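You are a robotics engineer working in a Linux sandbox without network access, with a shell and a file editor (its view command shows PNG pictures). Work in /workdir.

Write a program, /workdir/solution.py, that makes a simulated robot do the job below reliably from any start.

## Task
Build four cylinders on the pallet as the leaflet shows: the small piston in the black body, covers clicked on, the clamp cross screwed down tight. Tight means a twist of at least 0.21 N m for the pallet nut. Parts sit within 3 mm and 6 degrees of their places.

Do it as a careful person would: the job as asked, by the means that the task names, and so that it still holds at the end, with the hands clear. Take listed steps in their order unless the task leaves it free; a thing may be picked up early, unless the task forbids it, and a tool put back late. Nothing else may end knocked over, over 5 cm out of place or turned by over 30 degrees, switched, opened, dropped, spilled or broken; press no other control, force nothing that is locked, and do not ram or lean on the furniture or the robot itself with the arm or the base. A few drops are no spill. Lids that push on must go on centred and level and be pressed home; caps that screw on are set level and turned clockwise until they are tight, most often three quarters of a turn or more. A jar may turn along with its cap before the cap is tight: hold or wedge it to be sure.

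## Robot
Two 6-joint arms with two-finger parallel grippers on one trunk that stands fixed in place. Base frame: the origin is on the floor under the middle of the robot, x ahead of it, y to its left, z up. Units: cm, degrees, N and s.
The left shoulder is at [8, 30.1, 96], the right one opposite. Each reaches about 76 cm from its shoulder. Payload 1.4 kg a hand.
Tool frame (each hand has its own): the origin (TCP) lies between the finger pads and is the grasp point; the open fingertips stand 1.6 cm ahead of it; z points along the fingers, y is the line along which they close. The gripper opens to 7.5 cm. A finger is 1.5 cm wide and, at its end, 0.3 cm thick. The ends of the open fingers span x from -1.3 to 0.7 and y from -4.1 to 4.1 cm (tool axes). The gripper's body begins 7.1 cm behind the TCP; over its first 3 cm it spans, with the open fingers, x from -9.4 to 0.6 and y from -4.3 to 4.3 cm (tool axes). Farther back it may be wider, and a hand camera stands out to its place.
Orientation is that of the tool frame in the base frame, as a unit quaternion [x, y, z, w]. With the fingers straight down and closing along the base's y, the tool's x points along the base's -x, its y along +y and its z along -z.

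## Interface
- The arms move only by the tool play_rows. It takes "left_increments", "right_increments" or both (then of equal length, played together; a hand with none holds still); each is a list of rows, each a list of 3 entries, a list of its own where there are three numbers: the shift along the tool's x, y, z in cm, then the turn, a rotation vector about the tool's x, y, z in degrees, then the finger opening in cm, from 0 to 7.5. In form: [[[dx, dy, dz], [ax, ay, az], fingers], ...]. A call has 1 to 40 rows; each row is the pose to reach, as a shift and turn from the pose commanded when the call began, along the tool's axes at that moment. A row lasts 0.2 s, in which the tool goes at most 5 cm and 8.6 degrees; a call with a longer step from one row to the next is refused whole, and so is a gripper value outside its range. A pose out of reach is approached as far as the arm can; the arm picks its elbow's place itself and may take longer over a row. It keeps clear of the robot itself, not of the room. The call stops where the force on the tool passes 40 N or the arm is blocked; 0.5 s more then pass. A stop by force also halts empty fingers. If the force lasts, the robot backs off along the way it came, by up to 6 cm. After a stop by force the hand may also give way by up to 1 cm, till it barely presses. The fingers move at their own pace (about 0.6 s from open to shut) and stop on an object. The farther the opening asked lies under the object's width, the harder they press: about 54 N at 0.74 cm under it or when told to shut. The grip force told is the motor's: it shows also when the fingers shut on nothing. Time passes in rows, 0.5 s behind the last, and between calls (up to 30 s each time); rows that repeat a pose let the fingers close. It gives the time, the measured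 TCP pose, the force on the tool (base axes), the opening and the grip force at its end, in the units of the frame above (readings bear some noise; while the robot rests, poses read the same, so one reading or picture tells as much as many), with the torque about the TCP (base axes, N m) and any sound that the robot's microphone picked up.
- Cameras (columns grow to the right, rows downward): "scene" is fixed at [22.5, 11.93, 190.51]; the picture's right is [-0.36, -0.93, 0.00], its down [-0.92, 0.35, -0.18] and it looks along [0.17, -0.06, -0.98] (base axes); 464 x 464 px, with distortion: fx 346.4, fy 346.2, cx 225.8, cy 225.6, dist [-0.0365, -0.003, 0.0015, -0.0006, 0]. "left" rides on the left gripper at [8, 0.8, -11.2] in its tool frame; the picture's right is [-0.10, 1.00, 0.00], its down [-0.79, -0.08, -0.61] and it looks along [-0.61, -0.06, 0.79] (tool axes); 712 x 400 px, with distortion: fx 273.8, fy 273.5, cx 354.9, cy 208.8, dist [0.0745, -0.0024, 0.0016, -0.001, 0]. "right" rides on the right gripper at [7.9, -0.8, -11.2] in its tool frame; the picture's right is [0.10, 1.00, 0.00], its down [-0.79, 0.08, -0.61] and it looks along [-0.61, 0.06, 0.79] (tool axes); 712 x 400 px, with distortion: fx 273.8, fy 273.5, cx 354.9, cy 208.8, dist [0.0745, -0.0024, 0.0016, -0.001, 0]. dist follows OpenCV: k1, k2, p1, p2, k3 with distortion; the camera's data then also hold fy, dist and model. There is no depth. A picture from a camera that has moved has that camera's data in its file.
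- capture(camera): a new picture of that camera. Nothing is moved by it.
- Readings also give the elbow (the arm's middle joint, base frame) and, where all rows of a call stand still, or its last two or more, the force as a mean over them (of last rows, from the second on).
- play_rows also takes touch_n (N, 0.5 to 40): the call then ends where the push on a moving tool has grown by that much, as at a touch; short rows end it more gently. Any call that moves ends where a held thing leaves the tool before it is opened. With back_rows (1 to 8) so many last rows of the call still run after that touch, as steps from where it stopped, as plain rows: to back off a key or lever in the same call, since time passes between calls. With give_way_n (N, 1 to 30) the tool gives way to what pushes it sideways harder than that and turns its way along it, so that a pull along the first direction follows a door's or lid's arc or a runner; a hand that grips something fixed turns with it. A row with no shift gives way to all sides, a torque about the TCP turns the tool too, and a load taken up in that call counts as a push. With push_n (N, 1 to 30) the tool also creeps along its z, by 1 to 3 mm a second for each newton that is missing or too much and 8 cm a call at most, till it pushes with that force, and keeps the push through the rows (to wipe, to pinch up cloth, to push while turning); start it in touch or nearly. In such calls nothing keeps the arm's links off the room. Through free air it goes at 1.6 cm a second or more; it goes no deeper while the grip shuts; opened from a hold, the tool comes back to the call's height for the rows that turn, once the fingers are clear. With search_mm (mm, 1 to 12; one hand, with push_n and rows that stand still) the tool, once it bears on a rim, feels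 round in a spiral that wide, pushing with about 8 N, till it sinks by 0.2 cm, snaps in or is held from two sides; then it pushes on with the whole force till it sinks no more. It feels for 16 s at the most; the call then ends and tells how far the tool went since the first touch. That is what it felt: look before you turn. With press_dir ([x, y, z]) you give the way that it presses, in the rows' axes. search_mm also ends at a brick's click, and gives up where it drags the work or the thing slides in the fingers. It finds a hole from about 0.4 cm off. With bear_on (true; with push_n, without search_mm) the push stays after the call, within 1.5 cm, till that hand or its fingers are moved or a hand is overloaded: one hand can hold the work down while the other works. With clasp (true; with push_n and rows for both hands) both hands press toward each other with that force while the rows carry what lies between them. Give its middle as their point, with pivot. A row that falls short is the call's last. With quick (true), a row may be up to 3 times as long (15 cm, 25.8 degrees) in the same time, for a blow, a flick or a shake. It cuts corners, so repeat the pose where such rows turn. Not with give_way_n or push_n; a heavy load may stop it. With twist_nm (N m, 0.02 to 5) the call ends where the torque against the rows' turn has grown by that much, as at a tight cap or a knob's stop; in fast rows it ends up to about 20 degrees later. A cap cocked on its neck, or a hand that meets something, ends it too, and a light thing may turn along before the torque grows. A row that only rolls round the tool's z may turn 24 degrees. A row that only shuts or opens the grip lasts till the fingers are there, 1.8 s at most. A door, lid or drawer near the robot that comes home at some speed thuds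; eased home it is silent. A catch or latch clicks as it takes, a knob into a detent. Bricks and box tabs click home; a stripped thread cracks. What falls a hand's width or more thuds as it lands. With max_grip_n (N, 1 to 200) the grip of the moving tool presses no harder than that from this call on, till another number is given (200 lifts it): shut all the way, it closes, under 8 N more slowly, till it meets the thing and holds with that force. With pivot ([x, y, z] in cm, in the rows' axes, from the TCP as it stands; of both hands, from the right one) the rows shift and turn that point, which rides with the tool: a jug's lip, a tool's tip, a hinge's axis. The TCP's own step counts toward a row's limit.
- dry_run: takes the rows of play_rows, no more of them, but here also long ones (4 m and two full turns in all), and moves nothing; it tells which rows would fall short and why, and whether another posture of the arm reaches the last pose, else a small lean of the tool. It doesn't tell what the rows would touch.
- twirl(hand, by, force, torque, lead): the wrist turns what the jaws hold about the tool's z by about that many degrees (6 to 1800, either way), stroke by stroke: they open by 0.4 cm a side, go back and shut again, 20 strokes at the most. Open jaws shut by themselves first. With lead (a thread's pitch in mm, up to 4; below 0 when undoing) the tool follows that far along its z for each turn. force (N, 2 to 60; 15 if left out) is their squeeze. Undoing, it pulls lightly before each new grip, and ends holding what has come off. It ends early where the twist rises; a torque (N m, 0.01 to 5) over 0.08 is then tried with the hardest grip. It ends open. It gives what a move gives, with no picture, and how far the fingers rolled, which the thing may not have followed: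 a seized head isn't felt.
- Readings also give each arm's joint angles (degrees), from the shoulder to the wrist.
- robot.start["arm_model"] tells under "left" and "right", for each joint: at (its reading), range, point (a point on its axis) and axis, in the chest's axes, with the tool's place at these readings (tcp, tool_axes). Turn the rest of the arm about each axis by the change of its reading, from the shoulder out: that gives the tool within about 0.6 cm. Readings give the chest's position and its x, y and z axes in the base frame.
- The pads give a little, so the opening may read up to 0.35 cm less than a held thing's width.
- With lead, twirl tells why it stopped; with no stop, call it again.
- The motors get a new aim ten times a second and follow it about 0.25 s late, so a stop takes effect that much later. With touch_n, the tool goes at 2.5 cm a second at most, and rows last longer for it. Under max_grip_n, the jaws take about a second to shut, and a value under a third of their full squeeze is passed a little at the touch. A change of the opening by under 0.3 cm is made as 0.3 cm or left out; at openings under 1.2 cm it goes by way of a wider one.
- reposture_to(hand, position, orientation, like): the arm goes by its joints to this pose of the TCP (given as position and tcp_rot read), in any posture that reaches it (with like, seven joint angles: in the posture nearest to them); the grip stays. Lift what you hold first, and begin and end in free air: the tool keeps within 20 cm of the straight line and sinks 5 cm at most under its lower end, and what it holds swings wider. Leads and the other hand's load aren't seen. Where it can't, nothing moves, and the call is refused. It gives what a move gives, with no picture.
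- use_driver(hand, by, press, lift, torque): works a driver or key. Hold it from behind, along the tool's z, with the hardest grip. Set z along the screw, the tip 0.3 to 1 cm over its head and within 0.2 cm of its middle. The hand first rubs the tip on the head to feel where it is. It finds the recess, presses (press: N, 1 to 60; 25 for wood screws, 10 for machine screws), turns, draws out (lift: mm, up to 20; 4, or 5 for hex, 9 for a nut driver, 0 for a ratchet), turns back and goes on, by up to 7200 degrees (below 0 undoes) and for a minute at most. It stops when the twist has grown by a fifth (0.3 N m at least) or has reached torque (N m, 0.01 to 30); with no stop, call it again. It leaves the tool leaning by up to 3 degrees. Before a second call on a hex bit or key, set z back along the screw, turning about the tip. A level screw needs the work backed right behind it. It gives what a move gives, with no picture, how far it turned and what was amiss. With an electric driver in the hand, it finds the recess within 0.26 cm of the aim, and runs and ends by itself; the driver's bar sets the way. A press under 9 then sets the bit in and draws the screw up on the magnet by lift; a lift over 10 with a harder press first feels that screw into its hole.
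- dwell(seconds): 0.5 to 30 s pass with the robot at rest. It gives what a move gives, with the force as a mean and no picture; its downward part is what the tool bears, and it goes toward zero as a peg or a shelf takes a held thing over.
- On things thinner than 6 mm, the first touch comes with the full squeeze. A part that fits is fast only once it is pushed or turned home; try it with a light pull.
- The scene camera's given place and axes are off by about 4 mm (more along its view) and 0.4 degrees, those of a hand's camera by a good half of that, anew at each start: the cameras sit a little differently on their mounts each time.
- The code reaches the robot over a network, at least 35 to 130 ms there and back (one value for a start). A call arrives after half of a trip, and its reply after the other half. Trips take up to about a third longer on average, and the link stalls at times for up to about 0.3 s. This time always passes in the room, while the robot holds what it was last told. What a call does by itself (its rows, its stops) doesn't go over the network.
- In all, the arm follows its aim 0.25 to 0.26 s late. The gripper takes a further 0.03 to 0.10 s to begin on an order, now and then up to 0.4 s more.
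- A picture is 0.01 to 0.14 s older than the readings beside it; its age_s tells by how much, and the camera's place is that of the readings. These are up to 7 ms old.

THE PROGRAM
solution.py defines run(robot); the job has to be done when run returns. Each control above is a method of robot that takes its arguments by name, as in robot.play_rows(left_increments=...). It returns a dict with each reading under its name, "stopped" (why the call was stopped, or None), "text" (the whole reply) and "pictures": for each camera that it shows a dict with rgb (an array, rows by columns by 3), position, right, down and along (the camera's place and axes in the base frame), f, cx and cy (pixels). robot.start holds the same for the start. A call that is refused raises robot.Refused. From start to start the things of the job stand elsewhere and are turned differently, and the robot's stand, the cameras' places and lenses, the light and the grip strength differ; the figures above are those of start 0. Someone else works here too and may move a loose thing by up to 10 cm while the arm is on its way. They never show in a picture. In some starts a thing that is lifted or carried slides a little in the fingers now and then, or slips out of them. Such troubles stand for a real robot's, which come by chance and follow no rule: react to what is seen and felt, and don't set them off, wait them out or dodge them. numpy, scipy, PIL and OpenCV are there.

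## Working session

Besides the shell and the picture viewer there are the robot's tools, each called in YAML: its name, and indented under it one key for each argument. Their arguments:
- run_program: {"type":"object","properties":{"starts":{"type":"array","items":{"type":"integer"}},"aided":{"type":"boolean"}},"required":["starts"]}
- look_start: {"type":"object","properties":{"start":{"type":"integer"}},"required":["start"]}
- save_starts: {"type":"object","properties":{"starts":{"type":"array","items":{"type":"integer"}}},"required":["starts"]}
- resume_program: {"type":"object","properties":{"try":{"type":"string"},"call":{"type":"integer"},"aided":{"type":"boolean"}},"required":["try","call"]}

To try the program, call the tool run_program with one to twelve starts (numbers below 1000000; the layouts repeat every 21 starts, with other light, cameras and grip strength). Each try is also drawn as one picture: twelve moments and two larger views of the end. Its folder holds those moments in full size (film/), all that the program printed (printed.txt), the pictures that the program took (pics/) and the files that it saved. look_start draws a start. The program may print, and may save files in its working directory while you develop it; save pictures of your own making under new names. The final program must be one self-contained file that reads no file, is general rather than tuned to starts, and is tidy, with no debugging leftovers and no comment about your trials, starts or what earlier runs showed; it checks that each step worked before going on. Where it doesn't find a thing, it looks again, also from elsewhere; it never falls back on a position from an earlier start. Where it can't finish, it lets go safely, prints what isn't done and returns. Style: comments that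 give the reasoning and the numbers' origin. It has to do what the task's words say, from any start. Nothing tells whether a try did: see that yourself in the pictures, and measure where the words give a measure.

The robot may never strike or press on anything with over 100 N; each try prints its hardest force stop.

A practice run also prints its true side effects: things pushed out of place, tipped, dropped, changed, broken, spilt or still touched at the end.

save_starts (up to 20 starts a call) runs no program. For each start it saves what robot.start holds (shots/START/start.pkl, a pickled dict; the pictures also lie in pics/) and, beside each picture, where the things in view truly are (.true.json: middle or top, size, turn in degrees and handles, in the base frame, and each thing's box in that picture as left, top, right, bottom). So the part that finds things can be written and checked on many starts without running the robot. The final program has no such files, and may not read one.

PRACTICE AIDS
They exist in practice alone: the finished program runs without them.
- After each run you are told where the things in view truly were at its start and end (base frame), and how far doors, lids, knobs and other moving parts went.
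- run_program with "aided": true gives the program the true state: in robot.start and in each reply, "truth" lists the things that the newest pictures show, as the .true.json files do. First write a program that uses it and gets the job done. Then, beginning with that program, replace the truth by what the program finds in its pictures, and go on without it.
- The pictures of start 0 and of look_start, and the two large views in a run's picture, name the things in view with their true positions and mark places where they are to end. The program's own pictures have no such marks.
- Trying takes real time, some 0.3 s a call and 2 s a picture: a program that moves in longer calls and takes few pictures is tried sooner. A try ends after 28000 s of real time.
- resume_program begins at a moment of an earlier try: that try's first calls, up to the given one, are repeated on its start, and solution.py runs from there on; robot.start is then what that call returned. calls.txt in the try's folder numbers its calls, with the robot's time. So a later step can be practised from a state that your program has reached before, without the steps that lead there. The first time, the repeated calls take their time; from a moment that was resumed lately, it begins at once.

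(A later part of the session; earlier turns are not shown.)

run_program:
  starts: [2169,2170,2171,2172,2173,2174,2175,2176,2177,2178,2179,2186]

```text
start 2169: the program ran to its end; ended at 966 s after 780 calls; force stops 0; side effects: none; picture: runs/038_start2169/film.png
truly, at the start (base frame, cm): cylinder pallet middle [67.1, 43.3, 78.0], turned 161.0 degrees; cylinder body middle [37.7, 55.0, 75.6], turned -166.0 degrees; large piston middle [47.6, -2.9, 76.3], turned -51.0 degrees; return spring middle [34.7, 16.7, 74.8], turned 40.0 degrees; cylinder body middle [68.9, 21.6, 75.6], turned 153.0 degrees; small piston middle [40.7, 4.3, 76.3], turned 150.0 degrees; return spring middle [39.0, -19.7, 74.8], turned -147.0 degrees; cylinder body middle [49.0, 30.0, 75.6], turned 13.0 degrees; large piston middle [34.7, -22.3, 76.3], turned 171.0 degrees; return spring middle [45.5, -11.6, 74.8], turned 48.0 degrees; cylinder body middle [42.6, 29.3, 75.6], turned -94.0 degrees; large piston middle [33.9, -6.1, 76.3], turned 109.0 degrees; return spring middle [35.1, 3.1, 74.8], turned -85.0 degrees; clamp cross middle [58.0, -7.4, 75.1], turned 124.0 degrees; cylinder cover middle [34.1, 21.9, 74.7], turned 91.0 degrees; cylinder cover middle [42.3, 10.3, 74.7], turned -84.0 degrees
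truly, at the end (base frame, cm): cylinder pallet middle [56.5, 12.0, 79.0], turned -90.0 degrees; cylinder body middle [53.1, 8.6, 77.4], turned 154.0 degrees; large piston middle [59.9, 15.4, 78.5], turned -23.0 degrees; cylinder body middle [59.9, 8.6, 77.4], turned 132.0 degrees; cylinder body middle [53.2, 15.4, 77.4], turned -8.0 degrees; large piston middle [53.1, 8.6, 78.5], turned -148.0 degrees; cylinder body middle [59.9, 15.4, 77.4], turned -80.0 degrees; large piston middle [53.2, 15.4, 78.5], turned 149.0 degrees; clamp cross middle [56.5, 12.0, 81.1], turned 180.0 degrees; cylinder cover middle [59.9, 15.4, 79.2], turned 112.0 degrees; cylinder cover middle [59.9, 8.6, 79.2], turned -78.0 degrees; cylinder cover middle [53.2, 15.4, 79.2], turned -67.0 degrees; cylinder cover middle [53.1, 8.6, 79.2], turned -176.0 degrees; pallet nut middle [56.5, 12.0, 83.5], turned 50.0 degrees; yellow patch lead middle [39.0, 73.0, 74.3]; green patch lead middle [47.2, 73.0, 74.3]
The four cylinders are built: 4 clicks were heard, and the nut took 0.36 N m.
real 1853 cpu 92

start 2170: the program ran to its end; ended at 908 s after 710 calls; force stops 0; side effects: none; picture: runs/038_start2170/film.png
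truly, at the start (base frame, cm): cylinder pallet middle [56.6, 42.2, 78.0], turned -127.0 degrees; cylinder body middle [31.7, 29.3, 75.6], turned 3.0 degrees; large piston middle [59.5, 18.9, 76.3], turned 126.0 degrees; return spring middle [34.1, -29.1, 74.8], turned 52.0 degrees; cylinder body middle [34.4, 2.1, 75.6], turned -156.0 degrees; small piston middle [35.7, -22.1, 76.3], turned -52.0 degrees; return spring middle [38.7, 10.2, 74.8], turned 67.0 degrees; cylinder body middle [40.7, 34.7, 75.6], turned -87.0 degrees; large piston middle [38.9, -6.4, 76.3], turned 121.0 degrees; return spring middle [51.5, -24.9, 74.8], turned -20.0 degrees; cylinder body middle [42.9, 23.2, 75.6], turned -78.0 degrees; large piston middle [49.1, -17.6, 76.3], turned 101.0 degrees; return spring middle [29.2, -17.3, 74.8], turned 170.0 degrees; clamp cross middle [58.6, -12.2, 75.1], turned 164.0 degrees; cylinder cover middle [42.0, 45.9, 74.7], turned -47.0 degrees; cylinder cover middle [30.0, 22.8, 74.7], turned 149.0 degrees
truly, at the end (base frame, cm): cylinder pallet middle [51.5, 7.0, 79.0], turned -90.0 degrees; cylinder body middle [48.1, 3.6, 77.4], turned 53.0 degrees; large piston middle [48.1, 10.4, 78.5], turned 105.0 degrees; cylinder body middle [54.9, 3.6, 77.4], turned -155.0 degrees; large piston middle [55.0, 10.3, 78.5], turned 150.0 degrees; cylinder body middle [54.9, 10.4, 77.4], turned -48.0 degrees; large piston middle [48.1, 3.6, 78.5], turned 126.0 degrees; clamp cross middle [51.5, 7.0, 81.1], turned 179.0 degrees; cylinder cover middle [54.9, 10.4, 79.2], turned -68.0 degrees; cylinder cover middle [48.1, 3.6, 79.2], turned 124.0 degrees; cylinder cover middle [54.9, 3.6, 79.2], turned 2.0 degrees; cylinder cover middle [48.1, 10.4,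 79.2], turned -45.0 degrees; pallet nut middle [51.5, 7.0, 83.5], turned -9.0 degrees; green patch lead middle [42.2, 68.0, 74.3]; green patch lead middle [50.4, 68.0, 74.3]; green patch lead middle [58.6, 68.0, 74.3]
The four cylinders are built: 4 clicks were heard, and the nut took 0.40 N m.
real 1754 cpu 84

start 2171: the program ran to its end; ended at 964 s after 713 calls; force stops 0; side effects: none; picture: runs/038_start2171/film.png
truly, at the start (base frame, cm): cylinder pallet middle [54.5, 32.6, 78.0], turned -105.0 degrees; cylinder body middle [30.9, 44.7, 75.6], turned 163.0 degrees; large piston middle [39.4, -37.1, 76.3], turned -146.0 degrees; return spring middle [28.2, -15.9, 74.8], turned -2.0 degrees; cylinder body middle [35.5, 35.2, 75.6], turned -165.0 degrees; small piston middle [41.9, -5.6, 76.3], turned 43.0 degrees; return spring middle [65.3, -27.9, 74.8], turned 154.0 degrees; cylinder body middle [37.4, 48.1, 75.6], turned 105.0 degrees; large piston middle [60.8, -7.1, 76.3], turned 20.0 degrees; return spring middle [33.9, -4.4, 74.8], turned -34.0 degrees; cylinder body middle [34.8, 1.4, 75.6], turned -79.0 degrees; large piston middle [39.4, -28.1, 76.3], turned 31.0 degrees; return spring middle [27.6, -9.2, 74.8], turned 107.0 degrees; clamp cross middle [55.1, -17.1, 75.1], turned 95.0 degrees; cylinder cover middle [30.3, 18.4, 74.7], turned 136.0 degrees; cylinder cover middle [36.9, -13.2, 74.7], turned -103.0 degrees
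truly, at the end (base frame, cm): cylinder pallet middle [51.5, 7.0, 79.0], turned -90.0 degrees; cylinder body middle [48.1, 3.6, 77.4], turned 112.0 degrees; large piston middle [48.1, 3.6, 78.5], turned -97.0 degrees; cylinder body middle [54.8, 3.5, 77.4], turned 155.0 degrees; small piston middle [54.8, 3.5, 78.5], turned 57.0 degrees; cylinder body middle [48.1, 10.4, 77.4], turned 50.0 degrees; large piston middle [48.1, 10.4, 78.5], turned 43.0 degrees; cylinder body middle [54.9, 10.3, 77.4], turned -16.0 degrees; large piston middle [54.9, 10.3, 78.5], turned 70.0 degrees; clamp cross middle [51.5, 6.9, 81.1], turned 89.0 degrees; cylinder cover middle [48.1, 3.6, 79.2], turned 125.0 degrees; cylinder cover middle [54.8, 3.5, 79.2], turned -80.0 degrees; cylinder cover middle [48.1, 10.4, 79.2], turned -150.0 degrees; cylinder cover middle [54.9, 10.3, 79.2], turned 45.0 degrees; pallet nut middle [51.5, 7.0, 83.5], turned 93.0 degrees; yellow patch lead middle [34.0, 68.0, 74.3]
The four cylinders are built: 4 clicks were heard, and the nut took 0.41 N m.
real 1812 cpu 92

start 2172: the program ran to its end; ended at 1016 s after 759 calls; force stops 0; side effects: none; picture: runs/038_start2172/film.png
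truly, at the start (base frame, cm): cylinder pallet middle [58.7, 32.4, 78.0], turned -105.0 degrees; cylinder body middle [46.5, 32.3, 75.6], turned 9.0 degrees; large piston middle [67.4, -8.0, 76.3], turned 90.0 degrees; return spring middle [51.4, -23.0, 74.8], turned -9.0 degrees; cylinder body middle [44.5, 2.1, 75.6], turned -87.0 degrees; small piston middle [34.8, -40.8, 76.3], turned -67.0 degrees; return spring middle [56.9, -39.8, 74.8], turned -92.0 degrees; cylinder body middle [63.2, 16.7, 75.6], turned 27.0 degrees; large piston middle [39.0, -10.9, 76.3], turned 128.0 degrees; return spring middle [38.6, -24.8, 74.8], turned 60.0 degrees; cylinder body middle [69.6, 0.0, 75.6], turned 175.0 degrees; large piston middle [36.6, -34.5, 76.3], turned 157.0 degrees; return spring middle [34.1, -26.1, 74.8], turned -163.0 degrees; clamp cross middle [63.3, -24.6, 75.1], turned 173.0 degrees; cylinder cover middle [34.7, 5.8, 74.7], turned 31.0 degrees; cylinder cover middle [45.2, 9.6, 74.7], turned 36.0 degrees
truly, at the end (base frame, cm): cylinder pallet middle [56.5, -3.0, 79.0], turned -90.0 degrees; cylinder body middle [53.1, -6.4, 77.4], turned 2.0 degrees; large piston middle [53.1, 0.5, 78.5], turned 104.0 degrees; return spring middle [53.1, -6.3, 77.7], turned 8.0 degrees; cylinder body middle [59.9, -6.5, 77.4], turned -57.0 degrees; small piston middle [59.8, -6.5, 78.5], turned -21.0 degrees; cylinder body middle [53.2, 0.4, 77.4], turned 12.0 degrees; large piston middle [59.9, 0.4, 78.5], turned 145.0 degrees; cylinder body middle [60.0, 0.3, 77.4], turned 162.0 degrees; large piston middle [53.1, -6.3, 78.5], turned -167.0 degrees; clamp cross middle [56.5, -3.0, 81.1], turned 179.0 degrees; cylinder cover middle [60.0, 0.3, 79.2], turned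 12.0 degrees; cylinder cover middle [59.9, -6.5, 79.2], turned 37.0 degrees; cylinder cover middle [53.2, 0.4, 79.2], turned 61.0 degrees; cylinder cover middle [53.1, -6.4, 79.2], turned 21.0 degrees; pallet nut middle [56.5, -3.0, 83.5], turned 147.0 degrees
The four cylinders are built: 4 clicks were heard, and the nut took 0.44 N m.
real 1972 cpu 115

start 2173: the program ran to its end; ended at 918 s after 728 calls; force stops 0; side effects: none; picture: runs/038_start2173/film.png
truly, at the start (base frame, cm): cylinder pallet middle [70.5, 33.0, 78.0], turned -17.0 degrees; cylinder body middle [34.4, 8.7, 75.6], turned -46.0 degrees; large piston middle [67.0, -1.0, 76.3], turned 6.0 degrees; return spring middle [63.9, -36.5, 74.8], turned -4.0 degrees; cylinder body middle [42.8, -2.0, 75.6], turned 53.0 degrees; small piston middle [50.3, -20.0, 76.3], turned 29.0 degrees; return spring middle [48.7, -36.0, 74.8], turned 88.0 degrees; cylinder body middle [37.1, 21.1, 75.6], turned -83.0 degrees; large piston middle [39.9, -38.5, 76.3], turned -34.0 degrees; return spring middle [31.5, -11.7, 74.8], turned 162.0 degrees; cylinder body middle [60.9, 18.6, 75.6], turned -39.0 degrees; large piston middle [48.5, -42.5, 76.3], turned 25.0 degrees; return spring middle [38.0, -22.1, 74.8], turned -165.0 degrees; clamp cross middle [62.3, -23.4, 75.1], turned -63.0 degrees; cylinder cover middle [53.6, 21.4, 74.7], turned 101.0 degrees; cylinder cover middle [36.5, -29.1, 74.7], turned 59.0 degrees
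truly, at the end (base frame, cm): cylinder pallet middle [56.5, -3.0, 79.0], turned -90.0 degrees; cylinder body middle [59.9, 0.4, 77.4], turned -89.0 degrees; large piston middle [53.2, -6.4, 78.5], turned 0.0 degrees; cylinder body middle [59.9, -6.4, 77.4], turned 77.0 degrees; small piston middle [59.9, -6.4, 78.5], turned 43.0 degrees; cylinder body middle [53.2, 0.4, 77.4], turned -98.0 degrees; large piston middle [59.9, 0.4, 78.5], turned 24.0 degrees; cylinder body middle [53.2, -6.4, 77.4], turned -36.0 degrees; large piston middle [53.2, 0.4, 78.5], turned 70.0 degrees; clamp cross middle [56.5, -3.0, 81.1], turned -1.0 degrees; cylinder cover middle [59.9, -6.4, 79.2], turned 75.0 degrees; cylinder cover middle [53.2, 0.4, 79.2], turned -5.0 degrees; cylinder cover middle [59.9, 0.4, 79.2], turned 40.0 degrees; cylinder cover middle [53.2, -6.4, 79.2], turned 154.0 degrees; pallet nut middle [56.5, -3.0, 84.0], turned -100.0 degrees; yellow patch lead middle [39.0, 58.0, 74.3]
Stopped, since the fingers missed the nut.  Not done: the nut screwed tight.
real 1671 cpu 101

start 2174: the program ran to its end; ended at 1284 s after 836 calls; force stops 0; side effects: none; picture: runs/038_start2174/film.png
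truly, at the start (base frame, cm): cylinder pallet middle [56.7, 20.2, 78.0], turned -85.0 degrees; cylinder body middle [58.8, 34.7, 75.6], turned 11.0 degrees; large piston middle [57.3, 8.7, 76.3], turned -3.0 degrees; return spring middle [37.9, -47.9, 74.8], turned 140.0 degrees; cylinder body middle [37.1, 0.2, 75.6], turned 163.0 degrees; small piston middle [44.9, -34.9, 76.3], turned 90.0 degrees; return spring middle [65.1, 1.4, 74.8], turned -42.0 degrees; cylinder body middle [32.6, 13.4, 75.6], turned -37.0 degrees; large piston middle [39.7, -43.2, 76.3], turned 124.0 degrees; return spring middle [33.4, -18.4, 74.8], turned 95.0 degrees; cylinder body middle [43.0, 31.5, 75.6], turned 122.0 degrees; large piston middle [42.4, 12.3, 76.3], turned 34.0 degrees; return spring middle [56.8, -43.3, 74.8], turned -118.0 degrees; clamp cross middle [57.6, -22.0, 75.1], turned 88.0 degrees; cylinder cover middle [34.5, -8.4, 74.7], turned 129.0 degrees; cylinder cover middle [34.1, 27.5, 74.7], turned 170.0 degrees
truly, at the end (base frame, cm): cylinder pallet middle [51.5, -3.0, 79.0], turned -90.0 degrees; cylinder body middle [54.9, 0.3, 77.4], turned -80.0 degrees; large piston middle [65.8, 3.2, 74.9], turned -128.0 degrees; cylinder body middle [54.8, -6.4, 77.4], turned 100.0 degrees; small piston middle [48.0, -6.3, 78.5], turned 121.0 degrees; return spring middle [48.1, -6.3, 77.7], turned -49.0 degrees; cylinder body middle [48.1, 0.4, 77.4], turned -42.0 degrees; large piston middle [48.0, 0.4, 78.5], turned 180.0 degrees; cylinder body middle [48.0, -6.3, 77.4], turned 117.0 degrees; large piston middle [54.9, 0.3, 78.5], turned 28.0 degrees; clamp cross middle [51.4, -3.0, 81.1], turned 89.0 degrees; cylinder cover middle [54.8, -6.4, 79.2],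 turned 81.0 degrees; cylinder cover middle [48.1, 0.4, 79.2], turned 140.0 degrees; cylinder cover middle [48.0, -6.3, 79.2], turned -21.0 degrees; cylinder cover middle [54.9, 0.3, 79.2], turned 176.0 degrees; pallet nut middle [51.5, -3.0, 83.5], turned -163.0 degrees
The four cylinders are built: 4 clicks were heard, and the nut took 0.40 N m.
real 2354 cpu 322

start 2175: the program ran to its end; ended at 1837 s after 1217 calls; force stops 0; side effects: none; picture: runs/038_start2175/film.png
truly, at the start (base frame, cm): cylinder pallet middle [55.6, 41.3, 78.0], turned 94.0 degrees; cylinder body middle [50.7, 24.0, 75.6], turned -106.0 degrees; large piston middle [62.7, 0.5, 76.3], turned 15.0 degrees; return spring middle [39.1, 4.9, 74.8], turned 24.0 degrees; cylinder body middle [31.4, 4.9, 75.6], turned 62.0 degrees; small piston middle [31.8, -21.3, 76.3], turned 170.0 degrees; return spring middle [41.3, -42.3, 74.8], turned 157.0 degrees; cylinder body middle [33.8, 48.2, 75.6], turned 4.0 degrees; large piston middle [64.8, -24.3, 76.3], turned -19.0 degrees; return spring middle [45.4, -11.6, 74.8], turned -176.0 degrees; cylinder body middle [62.9, 9.8, 75.6], turned -175.0 degrees; large piston middle [42.4, -33.1, 76.3], turned -97.0 degrees; return spring middle [30.8, -13.9, 74.8], turned 107.0 degrees; clamp cross middle [54.6, -16.2, 75.1], turned 21.0 degrees; cylinder cover middle [38.9, 10.6, 74.7], turned 63.0 degrees; cylinder cover middle [31.7, -4.4, 74.7], turned 25.0 degrees
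truly, at the end (base frame, cm): cylinder pallet middle [51.5, 2.0, 79.0], turned -90.0 degrees; cylinder body middle [55.0, 5.3, 77.4], turned -76.0 degrees; large piston middle [48.2, 5.4, 78.5], turned 9.0 degrees; cylinder body middle [54.9, -1.5, 77.4], turned 63.0 degrees; cylinder body middle [48.2, 5.4, 77.4], turned -74.0 degrees; large piston middle [48.1, -1.4, 78.5], turned 10.0 degrees; cylinder body middle [48.1, -1.4, 77.4], turned -162.0 degrees; large piston middle [55.0, 5.3, 78.5], turned -46.0 degrees; clamp cross middle [51.5, 1.9, 81.1], turned -1.0 degrees; cylinder cover middle [48.1, -1.4, 79.2], turned 46.0 degrees; cylinder cover middle [55.0, 5.3, 79.2], turned 89.0 degrees; cylinder cover middle [48.2, 5.4, 79.2], turned 133.0 degrees; cylinder cover middle [54.9, -1.5, 79.2], turned -5.0 degrees; pallet nut middle [51.5, 2.0, 83.5], turned -97.0 degrees; yellow patch lead middle [34.0, 63.0, 74.3]; green patch lead middle [42.2, 63.0, 74.3]
The four cylinders are built: 4 clicks were heard, and the nut took 0.38 N m.
real 3223 cpu 441

start 2176: the program ran to its end; ended at 950 s after 765 calls; force stops 0; side effects: none; picture: runs/038_start2176/film.png
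truly, at the start (base frame, cm): cylinder pallet middle [52.6, 34.4, 78.0], turned 154.0 degrees; cylinder body middle [29.2, 36.2, 75.6], turned -128.0 degrees; large piston middle [32.3, -33.4, 76.3], turned -7.0 degrees; return spring middle [57.4, -40.3, 74.8], turned -80.0 degrees; cylinder body middle [58.0, 7.1, 75.6], turned -97.0 degrees; small piston middle [41.0, -17.1, 76.3], turned -144.0 degrees; return spring middle [24.3, -12.2, 74.8], turned 124.0 degrees; cylinder body middle [35.8, 43.7, 75.6], turned 138.0 degrees; large piston middle [32.0, -3.1, 76.3], turned 159.0 degrees; return spring middle [29.7, -17.3, 74.8], turned -139.0 degrees; cylinder body middle [37.6, 23.9, 75.6], turned -60.0 degrees; large piston middle [29.2, -23.9, 76.3], turned 3.0 degrees; return spring middle [33.7, 8.2, 74.8], turned -161.0 degrees; clamp cross middle [55.5, -27.5, 75.1], turned -107.0 degrees; cylinder cover middle [22.2, 15.2, 74.7], turned -70.0 degrees; cylinder cover middle [52.9, -14.4, 74.7], turned -93.0 degrees
truly, at the end (base frame, cm): cylinder pallet middle [46.5, 2.0, 79.0], turned -90.0 degrees; cylinder body middle [43.0, -1.4, 77.4], turned 167.0 degrees; large piston middle [43.0, -1.4, 78.5], turned 38.0 degrees; cylinder body middle [49.9, -1.5, 77.4], turned -107.0 degrees; small piston middle [49.8, -1.5, 78.5], turned -129.0 degrees; cylinder body middle [43.2, 5.4, 77.4], turned 78.0 degrees; large piston middle [49.9, 5.3, 78.5], turned -180.0 degrees; cylinder body middle [49.9, 5.3, 77.4], turned -41.0 degrees; large piston middle [43.2, 5.3, 78.5], turned 13.0 degrees; clamp cross middle [46.5, 2.0, 81.1], turned -90.0 degrees; cylinder cover middle [43.2, 5.4, 79.2], turned 145.0 degrees; cylinder cover middle [49.9, 5.3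, 79.2], turned -74.0 degrees; cylinder cover middle [43.0, -1.4, 79.2], turned -63.0 degrees; cylinder cover middle [49.9, -1.5, 79.2], turned -141.0 degrees; pallet nut middle [46.5, 2.0, 83.5], turned 30.0 degrees; green patch lead middle [37.2, 63.0, 74.3]
The four cylinders are built: 4 clicks were heard, and the nut took 0.41 N m.
real 1837 cpu 98

start 2177: the program ran to its end; ended at 886 s after 678 calls; force stops 0; side effects: none; picture: runs/038_start2177/film.png
truly, at the start (base frame, cm): cylinder pallet middle [48.0, 26.4, 78.0], turned 177.0 degrees; cylinder body middle [35.4, 38.8, 75.6], turned -7.0 degrees; large piston middle [34.7, 2.0, 76.3], turned 49.0 degrees; return spring middle [33.1, 13.2, 74.8], turned 65.0 degrees; cylinder body middle [29.4, 19.5, 75.6], turned -89.0 degrees; small piston middle [39.9, -35.6, 76.3], turned 67.0 degrees; return spring middle [52.7, -29.8, 74.8], turned 50.0 degrees; cylinder body middle [48.8, 44.5, 75.6], turned -147.0 degrees; large piston middle [27.9, -11.9, 76.3], turned -136.0 degrees; return spring middle [31.5, -7.2, 74.8], turned -176.0 degrees; cylinder body middle [37.9, 52.4, 75.6], turned 36.0 degrees; large piston middle [48.1, -23.6, 76.3], turned -37.0 degrees; return spring middle [43.9, -30.1, 74.8], turned -42.0 degrees; clamp cross middle [40.5, -12.2, 75.1], turned -163.0 degrees; cylinder cover middle [58.6, 8.6, 74.7], turned 102.0 degrees; cylinder cover middle [31.4, 31.6, 74.7], turned 43.0 degrees
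truly, at the end (base frame, cm): cylinder pallet middle [46.5, 7.0, 79.0], turned -90.0 degrees; cylinder body middle [43.1, 3.6, 77.4], turned -23.0 degrees; large piston middle [49.9, 10.4, 78.5], turned 68.0 degrees; cylinder body middle [49.8, 3.5, 77.4], turned -72.0 degrees; small piston middle [49.8, 3.6, 78.5], turned 114.0 degrees; cylinder body middle [43.2, 10.4, 77.4], turned 163.0 degrees; large piston middle [43.2, 10.4, 78.5], turned -102.0 degrees; cylinder body middle [49.9, 10.4, 77.4], turned 15.0 degrees; large piston middle [43.1, 3.7, 78.5], turned -11.0 degrees; clamp cross middle [46.5, 6.9, 81.1], turned 180.0 degrees; cylinder cover middle [49.8, 3.5, 79.2], turned 93.0 degrees; cylinder cover middle [43.2, 10.4, 79.2], turned -24.0 degrees; cylinder cover middle [43.1, 3.6, 79.2], turned 171.0 degrees; cylinder cover middle [49.9, 10.4, 79.2], turned 81.0 degrees; pallet nut middle [46.5, 7.0, 83.5], turned -117.0 degrees; green patch lead middle [37.2, 68.0, 74.3]
The four cylinders are built: 4 clicks were heard, and the nut took 0.39 N m.
real 1673 cpu 88

start 2178: the program ran to its end; ended at 938 s after 710 calls; force stops 0; side effects: none; picture: runs/038_start2178/film.png
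truly, at the start (base frame, cm): cylinder pallet middle [54.1, 40.7, 78.0], turned -2.0 degrees; cylinder body middle [54.0, 25.5, 75.6], turned 136.0 degrees; large piston middle [65.6, 4.5, 76.3], turned 27.0 degrees; return spring middle [48.7, -35.7, 74.8], turned 11.0 degrees; cylinder body middle [33.6, 14.5, 75.6], turned 177.0 degrees; small piston middle [37.3, -7.8, 76.3], turned -154.0 degrees; return spring middle [32.6, -10.2, 74.8], turned 62.0 degrees; cylinder body middle [38.2, 33.2, 75.6], turned -121.0 degrees; large piston middle [55.3, -31.6, 76.3], turned -94.0 degrees; return spring middle [29.7, -41.4, 74.8], turned 141.0 degrees; cylinder body middle [37.7, 8.0, 75.6], turned -32.0 degrees; large piston middle [41.0, -15.6, 76.3], turned 57.0 degrees; return spring middle [50.5, -22.6, 74.8], turned -139.0 degrees; clamp cross middle [75.5, -25.6, 75.1], turned -52.0 degrees; cylinder cover middle [30.8, -22.0, 74.7], turned -105.0 degrees; cylinder cover middle [38.0, -2.3, 74.7], turned -69.0 degrees
truly, at the end (base frame, cm): cylinder pallet middle [51.5, 2.0, 79.0], turned -90.0 degrees; cylinder body middle [54.9, 5.4, 77.4], turned 57.0 degrees; large piston middle [48.2, 5.4, 78.5], turned 22.0 degrees; cylinder body middle [54.9, -1.5, 77.4], turned -164.0 degrees; cylinder body middle [48.2, 5.5, 77.4], turned -157.0 degrees; large piston middle [54.9, 5.4, 78.5], turned -60.0 degrees; cylinder body middle [48.1, -1.3, 77.4], turned -45.0 degrees; large piston middle [48.1, -1.3, 78.5], turned 60.0 degrees; clamp cross middle [51.5, 2.0, 81.1], turned -2.0 degrees; cylinder cover middle [48.2, 5.5, 79.2], turned -71.0 degrees; cylinder cover middle [54.9, 5.4, 79.2], turned -20.0 degrees; cylinder cover middle [54.9, -1.5,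 79.2], turned -109.0 degrees; cylinder cover middle [48.1, -1.3, 79.2], turned -71.0 degrees; pallet nut middle [51.5, 2.0, 83.5], turned -57.0 degrees; yellow patch lead middle [34.0, 63.0, 74.3]; green patch lead middle [42.2, 63.0, 74.3]
The four cylinders are built: 4 clicks were heard, and the nut took 0.42 N m.
real 1773 cpu 95

start 2179: the program ran to its end; ended at 971 s after 738 calls; force stops 0; side effects: none; picture: runs/038_start2179/film.png
truly, at the start (base frame, cm): cylinder pallet middle [51.7, 25.1, 78.0], turned -99.0 degrees; cylinder body middle [39.3, 20.8, 75.6], turned -152.0 degrees; large piston middle [51.1, -17.9, 76.3], turned 37.0 degrees; return spring middle [32.8, -10.0, 74.8], turned -23.0 degrees; cylinder body middle [64.3, -3.6, 75.6], turned -168.0 degrees; small piston middle [63.6, -16.0, 76.3], turned 96.0 degrees; return spring middle [53.3, -29.3, 74.8], turned 74.0 degrees; cylinder body middle [32.3, 34.6, 75.6], turned 11.0 degrees; large piston middle [37.0, -39.6, 76.3], turned 112.0 degrees; return spring middle [64.1, -9.4, 74.8], turned -170.0 degrees; cylinder body middle [40.4, 10.9, 75.6], turned -37.0 degrees; large piston middle [70.1, -29.7, 76.3], turned -141.0 degrees; return spring middle [29.5, -26.2, 74.8], turned 111.0 degrees; clamp cross middle [59.5, -39.7, 75.1], turned 148.0 degrees; cylinder cover middle [60.3, 9.9, 74.7], turned -55.0 degrees; cylinder cover middle [37.8, 2.6, 74.7], turned 100.0 degrees
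truly, at the end (base frame, cm): cylinder pallet middle [51.5, -3.0, 79.0], turned -90.0 degrees; cylinder body middle [54.9, 0.4, 77.4], turned 135.0 degrees; large piston middle [54.9, 0.4, 78.5], turned 52.0 degrees; cylinder body middle [54.9, -6.4, 77.4], turned -114.0 degrees; small piston middle [54.9, -6.4, 78.5], turned 107.0 degrees; cylinder body middle [48.1, 0.5, 77.4], turned -34.0 degrees; large piston middle [48.1, 0.5, 78.5], turned 167.0 degrees; cylinder body middle [48.1, -6.3, 77.4], turned -58.0 degrees; large piston middle [48.1, -6.3, 78.5], turned -113.0 degrees; clamp cross middle [51.5, -3.0, 81.1], turned 179.0 degrees; cylinder cover middle [48.1, -6.3, 79.2], turned -72.0 degrees; cylinder cover middle [54.9, -6.4, 79.2], turned 50.0 degrees; cylinder cover middle [54.9, 0.4, 79.2], turned 67.0 degrees; cylinder cover middle [48.1, 0.5, 79.2], turned 55.0 degrees; pallet nut middle [51.5, -3.0, 83.5], turned -151.0 degrees; green patch lead middle [50.4, 58.0, 74.3]
The four cylinders are built: 4 clicks were heard, and the nut took 0.40 N m.
real 1855 cpu 101

start 2186: the program ran to its end; ended at 957 s after 717 calls; force stops 0; side effects: none; picture: runs/038_start2186/film.png
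truly, at the start (base frame, cm): cylinder pallet middle [69.1, 33.3, 78.0], turned -127.0 degrees; cylinder body middle [43.2, 20.2, 75.6], turned -144.0 degrees; large piston middle [57.0, 10.3, 76.3], turned 115.0 degrees; return spring middle [37.9, -35.3, 74.8], turned 71.0 degrees; cylinder body middle [50.1, 15.5, 75.6], turned 178.0 degrees; small piston middle [52.0, -41.9, 76.3], turned 39.0 degrees; return spring middle [44.4, -39.7, 74.8], turned 51.0 degrees; cylinder body middle [41.0, 29.8, 75.6], turned -64.0 degrees; large piston middle [40.2, -28.3, 76.3], turned -42.0 degrees; return spring middle [60.7, -37.6, 74.8], turned 150.0 degrees; cylinder body middle [36.2, 38.0, 75.6], turned -64.0 degrees; large piston middle [36.3, -43.2, 76.3], turned -120.0 degrees; return spring middle [72.9, -35.6, 74.8], turned 137.0 degrees; clamp cross middle [59.3, -23.6, 75.1], turned 100.0 degrees; cylinder cover middle [42.0, -6.1, 74.7], turned 91.0 degrees; cylinder cover middle [63.8, 18.7, 74.7], turned -95.0 degrees
truly, at the end (base frame, cm): cylinder pallet middle [56.5, -3.0, 79.0], turned -90.0 degrees; cylinder body middle [59.9, 0.3, 77.4], turned 159.0 degrees; large piston middle [53.2, 0.4, 78.5], turned 100.0 degrees; cylinder body middle [59.9, -6.5, 77.4], turned -153.0 degrees; small piston middle [59.8, -6.5, 78.5], turned 77.0 degrees; cylinder body middle [53.1, 0.4, 77.4], turned -100.0 degrees; large piston middle [53.1, -6.3, 78.5], turned -22.0 degrees; cylinder body middle [53.1, -6.4, 77.4], turned -88.0 degrees; large piston middle [59.9, 0.3, 78.5], turned -62.0 degrees; clamp cross middle [56.6, -3.0, 81.1], turned 89.0 degrees; cylinder cover middle [59.9, 0.3, 79.2], turned 87.0 degrees; cylinder cover middle [53.1, -6.4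, 79.2], turned -104.0 degrees; cylinder cover middle [53.1, 0.4, 79.2], turned -133.0 degrees; cylinder cover middle [59.9, -6.5, 79.2], turned 142.0 degrees; pallet nut middle [56.5, -3.0, 83.5], turned -90.0 degrees; yellow patch lead middle [39.0, 58.0, 74.3]
The four cylinders are built: 4 clicks were heard, and the nut took 0.36 N m.
real 1856 cpu 89
```

```bash
cd /workdir; cat tmp/scan.sh; bash tmp/scan.sh 038 2>&1 | cut -c1-200 | head -120
```

```text
#!/bin/bash
for r in /workdir/runs/$1_*; do echo "$(basename $r) hops $(grep -c ' HOP ' $r/log.txt) taken $(grep -c ' taken ' $r/log.txt) wiggles $(grep -c ' wiggle ' $r/log.txt) presses $(grep -c ' PRESS ' $r/log.txt) $(grep -E 'counts \[\(' $r/log.txt | cut -d' ' -f3-)"; grep -E 'FAILURE|STANCE|NOT SEEN|FALLEN |RECOVER|TROUBLE|THREAD|stopped' $r/log.txt | sed -E 's/ +/ /g; s/([0-9]\.[0-9]{2})[0-9]+/\1/g' | cut -c1-110 | sed 's/^/     /'; done
038_start2169 hops 20 taken 20 wiggles 3 presses 4 
     [767 952] l 14 rows [55.84 12.01 84.63] lag [0. 0. 0.] F [ 0.2 -0.3 0.2] T [ 0.05 -0.13 -0.03] w 3.07 {'twist_
038_start2170 hops 19 taken 19 wiggles 4 presses 4 
     [698 896] l 16 rows [51.53 7.07 84.74] lag [0. 0. 0.] F [-0.8 -0.6 -0.1] T [ 0.11 -0.13 0.04] w 3.02 {'twist_n
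038_start2171 hops 20 taken 19 wiggles 5 presses 4 
     [690 938] l 17 rows [51.55 7.21 84.8 ] lag [0. 0. 0.] F [ 1.3 -0.5 0.7] T [ 0.2 -0.18 0.01] w 3.04 {'twist_nm'
038_start2172 hops 20 taken 20 wiggles 3 presses 4 counts [('silver body', 2)]
     [747 1003] r 11 rows [56.69 -3.15 84.65] lag [0. 0. 0.] F [-2.4 0.3 -0.7] T [ 0.17 -0.23 -0.07] w 3.04 {'twist
038_start2173 hops 19 taken 19 wiggles 7 presses 4 counts [('silver body', 2)]
     [602 750] FAILURE the fingers missed the nut
     [624 776] FAILURE the fingers missed the nut
     [651 813] FAILURE the fingers missed the nut
     [673 844] FAILURE the fingers missed the nut
     [702 886] FAILURE the fingers missed the nut
     [708 892] FAILURE the fingers missed the nut
     [714 898] FAILURE the fingers missed the nut
     [727 914] FAILURE the fingers missed the nut
     [727 914] TROUBLE the fingers missed the nut 
038_start2174 hops 21 taken 20 wiggles 2 presses 4 
     [64 56] l 14 rows [52.39 -0.8 85.81] lag [0. 0. 0.] F [-1.4 1. -0.8] T [ 0.01 0.02 -0.06] w 0.0 ['stopped in r
     [64 56] FAILURE the pallet left the fingers
     [78 79] FALLEN pallet [52.62 8.29 76.96] lean 21
     [102 123] FALLEN pallet [53.28 9.55 75.42] lean 10
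     [311 371] FALLEN large piston [64.65 2.38 75.29] lean 101
     [311 371] FAILURE no large piston is within reach
     [321 397] FALLEN large piston [64.61 2.37 75.31] lean 102
     [321 397] FAILURE no large piston is within reach
     [331 424] FALLEN large piston [64.61 2.39 75.32] lean 102
     [331 424] FAILURE no large piston is within reach
     [341 452] FALLEN large piston [64.62 2.39 75.33] lean 102
     [341 452] FAILURE no large piston is within reach
     [364 517] FALLEN large piston [53.95 -5.58 76.44] lean 103
     [364 517] FAILURE no large piston is within reach
     [374 545] FALLEN large piston [48.62 -6.17 76.01] lean 94
     [374 545] FAILURE no large piston is within reach
     [388 597] FALLEN large piston [47.51 -7.58 76.15] lean 120
     [388 597] FAILURE no large piston is within reach
     [396 624] FALLEN large piston [53.93 -6.87 76.14] lean 4
     [429 670] STANCE 0.69 74.6 1.18
     [821 1269] r 14 rows [50.68 -3.33 84.81] lag [0. 0. 0.] F [-1.8 -0.7 -1.4] T [ 0. -0.2 -0.03] w 3.02 {'twist_n
038_start2175 hops 21 taken 20 wiggles 6 presses 4 
     [211 200] l 21 rows [38.86 41.93 82.88] lag [0. 0. 0.] F [ 0.9 -0.3 0.6] T [0.03 0.02 0.05] w 0.0 ['stopped in
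     [211 200] FAILURE the silver body left the fingers
     [1207 1824] l 14 rows [51.49 1.92 84.75] lag [0. 0. 0.] F [-0.4 -1.2 -0.8] T [0.12 0.05 0. ] w 3.07 {'twist_nm
038_start2176 hops 19 taken 19 wiggles 2 presses 4 
     [282 275] STANCE 0.75 78.4 0.23
     [752 936] l 17 rows [46.05 2.77 84.82] lag [0. 0. 0.] F [ 1.2 -0.4 2.3] T [ 0.04 -0.12 -0.06] w 3.01 {'twist_n
038_start2177 hops 19 taken 19 wiggles 3 presses 4 
     [668 874] l 17 rows [46.21 6.98 84.74] lag [0. 0. 0.] F [-4.1 2. 1.9] T [-0.06 -0.3 0.04] w 3.01 {'twist_nm': 
038_start2178 hops 20 taken 19 wiggles 4 presses 4 
     [697 925] l 14 rows [51.25 2.3 84.77] lag [0. 0. 0.] F [0.3 0.3 0.2] T [ 0.15 -0.02 -0.04] w 3.02 {'twist_nm':
038_start2179 hops 19 taken 19 wiggles 3 presses 4 counts [('silver body', 2)]
     [726 957] r 14 rows [50.77 -3.35 84.61] lag [0. 0. 0.] F [ 0.7 -0.4 -1.4] T [-0.04 0.21 -0.02] w 3.07 {'twist_
038_start2186 hops 19 taken 19 wiggles 5 presses 4 
     [705 943] r 14 rows [55.71 -3.53 84.76] lag [0. 0. 0.] F [-0.8 -1.4 -1. ] T [ 0.12 -0.09 -0.05] w 3.06 {'twist
```

```bash
cd /workdir && grep -n "HOP\|taken\|stands\|FAIL\|DROP\|FALLEN\|STANCE\|NOT SEEN\|loose \|RECOVER" runs/038_start2174/log.txt | grep -v "hold share" | cut -c1-210 | sed -n 1,90p
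```

```text
63:[49 32] HOP pallet [56.92 19.86] left cost 0.1 tilt 25 yaw -25 Grip lean 0 to 0 [50.84 -3.14 75.  ] True
77:[60 52] taken pallet width 1.53 off [0.17 0.06 0.87]
83:[64 56] DROPPED pallet [52.67 -0.99 82.06]
84:[64 56] FAILURE the pallet left the fingers
91:[69 60]     loose 11 0.9249217935349323 575.4 58.0
92:[69 60] FALLEN? pallet [52.56  8.34 77.06] lean 22
105:[78 79]     loose 16 0.9226790793897077 1546.8 86.25
106:[78 79] FALLEN pallet [52.62  8.29 76.96] lean 21
107:[78 79] HOP pallet [52.62  8.29] right cost 2.7 tilt 25 yaw 85 Grip lean 21 to 0 [50.85 -3.14 75.  ] True
127:[92 106]     loose 21 0.9882812500000004 307.2 62.75
128:[92 106] FALLEN? pallet [53.3   9.51 75.43] lean 11
142:[102 123]     loose 15 0.9218791946308728 1490.0 142.75
143:[102 123] FALLEN pallet [53.28  9.55 75.42] lean 10
144:[102 123] HOP pallet [53.28  9.55] left cost 0.5 tilt 30 yaw 10 Grip lean 10 to 0 [50.86 -3.15 75.  ] True
161:[114 142] taken pallet width 1.53 off [ 0.07 -0.12  0.8 ]
187:[129 156] stands pallet [ 0.02 -0.02 -0.02] lean 0.2
188:[129 156] HOP red body [59.5  34.31] left cost 1.6 tilt 40 yaw 5 Grip lean 0 to 0 [54.38  0.1  75.8 ] True
205:[141 170] taken red body width 3.9 off [0.3  0.03 0.89]
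242:[162 190] stands red body [-0.01 -0.01  0.02] lean 0.6
243:[162 190] HOP black body [36.55  0.55] right cost 0.6 tilt 20 yaw 45 Grip lean 0 to 0 [54.15 -6.71 75.8 ] True
258:[172 206] taken black body width 3.87 off [0.14 0.   0.83]
287:[190 222] stands black body [-0.1  -0.04  0.05] lean 0.2
288:[190 222] HOP silver body [32.57 13.89] left cost 0.0 tilt 20 yaw -30 Grip lean 0 to 0 [47.62  0.34 75.8 ] True
302:[199 237] taken silver body width 3.87 off [0.28 0.   0.87]
327:[213 250] stands silver body [-0.08 -0.01 -0.3 ] lean 2.4
328:[213 250] HOP red body [43.59 31.69] left cost 0.6 tilt 30 yaw 5 Grip lean 0 to 0 [47.35 -6.47 75.8 ] True
342:[222 260] taken red body width 3.87 off [ 0.22 -0.03  0.89]
367:[236 276] stands red body [0.01 0.03 0.  ] lean 1.1
368:[236 276] HOP large piston [42.3 12.5] left cost 0.2 tilt 30 yaw -25 Grip lean 0 to 0 [54.41  0.15 76.2 ] True
379:[242 284] taken large piston width 0.83 off [0.26 0.02 0.84]
404:[256 298] stands large piston [-0.07 -0.02  0.02] lean 0.1
405:[256 298] HOP small piston [ 43.09 -34.83] right cost 0.0 tilt 20 yaw -5 Grip lean 0 to 0 [54.13 -6.74 76.2 ] True
419:[265 309] taken small piston width 0.83 off [0.06 0.01 0.82]
444:[279 324] stands small piston [ 0.06  0.01 -0.05] lean 0.1
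445:[279 324] HOP large piston [ 37.63 -43.  ] right cost 0.0 tilt 20 yaw -20 Grip lean 0 to 0 [47.55  0.32 76.2 ] True
459:[288 334] taken large piston width 0.86 off [0.18 0.02 0.82]
484:[302 351] stands large piston [ 0.03  0.01 -0.01] lean 0.2
489:[305 358]     loose 4 0.9455782312925173 29.400000000000002 0.75
490:[305 358] FALLEN? large piston [64.7   2.31 75.25] lean 102
500:[311 371]     loose 6 0.956843403205919 162.2 1.0
501:[311 371] FALLEN large piston [64.65  2.38 75.29] lean 101
502:[311 371] FAILURE no large piston is within reach
507:[315 382]     loose 8 0.9537572254335261 34.60000000000001 1.5
508:[315 382] FALLEN? large piston [64.65  2.31 75.31] lean 102
515:[321 397]     loose 6 0.9679408138101112 162.2 -3.25
516:[321 397] FALLEN large piston [64.61  2.37 75.31] lean 102
517:[321 397] FAILURE no large piston is within reach
522:[325 410]     loose 6 0.92485549132948 34.60000000000001 3.5
523:[325 410] FALLEN? large piston [64.63  2.33 75.31] lean 102
530:[331 424]     loose 6 0.9473039215686276 163.2 -1.0
531:[331 424] FALLEN large piston [64.61  2.39 75.32] lean 102
532:[331 424] FAILURE no large piston is within reach
537:[335 438]     loose 7 0.9719101123595504 35.6 3.5
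538:[335 438] FALLEN? large piston [64.58  2.36 75.35] lean 103
545:[341 452]     loose 6 0.9381953028430164 161.79999999999998 4.25
546:[341 452] FALLEN large piston [64.62  2.39 75.33] lean 102
547:[341 452] FAILURE no large piston is within reach
552:[345 464]     loose 4 0.6624203821656052 31.400000000000006 2.0
553:[345 464] FALLEN? large piston [ 73.04 -11.6   76.75] lean 112
561:[352 483]     loose 3 0.6713286713286712 28.60000000000001 2.75
562:[352 483] FALLEN? large piston [ 75.1  -12.47  75.35] lean 62
569:[358 497]     loose 2 0.6511627906976742 17.200000000000003 1.75
570:[358 497] FALLEN? large piston [54.97  0.32 78.45] lean 116
577:[364 517]     loose 2 0.7999999999999999 22.0 3.75
578:[364 517] FALLEN large piston [53.95 -5.58 76.44] lean 103
579:[364 517] FAILURE no large piston is within reach
584:[368 531]     loose 2 0.7307692307692307 26.0 0.0
585:[368 531] FALLEN? large piston [47.9  -6.33 78.12] lean 42
592:[374 545]     loose 1 0.6582278481012659 15.799999999999997 0.0
593:[374 545] FALLEN large piston [48.62 -6.17 76.01] lean 94
594:[374 545] FAILURE no large piston is within reach
597:[376 558]     loose 1 0.8799999999999999 14.999999999999998 0.0
598:[376 558] FALLEN? large piston [47.18 -6.56 78.2 ] lean 45
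605:[382 572]     loose 1 0.8799999999999999 14.999999999999998 0.0
606:[382 572] FALLEN? large piston [47.18 -6.56 78.2 ] lean 45
613:[388 597]     loose 1 0.8260869565217391 23.0 0.0
614:[388 597] FALLEN large piston [47.51 -7.58 76.15] lean 120
615:[388 597] FAILURE no large piston is within reach
618:[390 611]     loose 4 0.6832579185520362 44.199999999999996 3.75
619:[390 611] FALLEN? large piston [51.37 -1.76 82.48] lean 107
626:[396 624]     loose 1 0.7301587301587302 37.8 0.0
627:[396 624] FALLEN large piston [53.93 -6.87 76.14] lean 4
628:[396 624] HOP large piston [53.93 -6.87] right cost 1.0 tilt 25 yaw 55 Grip lean 4 to 0 [47.34 -6.37 76.2 ] True
644:[409 647] taken large piston width 0.86 off [ 0.03 -0.03  0.84]
669:[429 670] STANCE 0.6970509383378016 74.6 1.187015604135711
670:[429 670] stands large piston [0. 0. 0.] lean 0.0
671:[429 670] HOP spring [ 35.77 -47.61] right cost 0.2 tilt 30 yaw -30 Grip lean 0 to 0 [54.4   0.1  79.38] True
683:[437 683] taken spring width 1.51 off [0.26 0.01 0.91]
705:[451 698] stands spring [0. 0. 0.] lean 0.0
706:[451 698] HOP spring [ 32.2  -17.84] right cost 0.0 tilt 20 yaw 25 Grip lean 0 to 0 [54.13 -6.74 79.38] True
```

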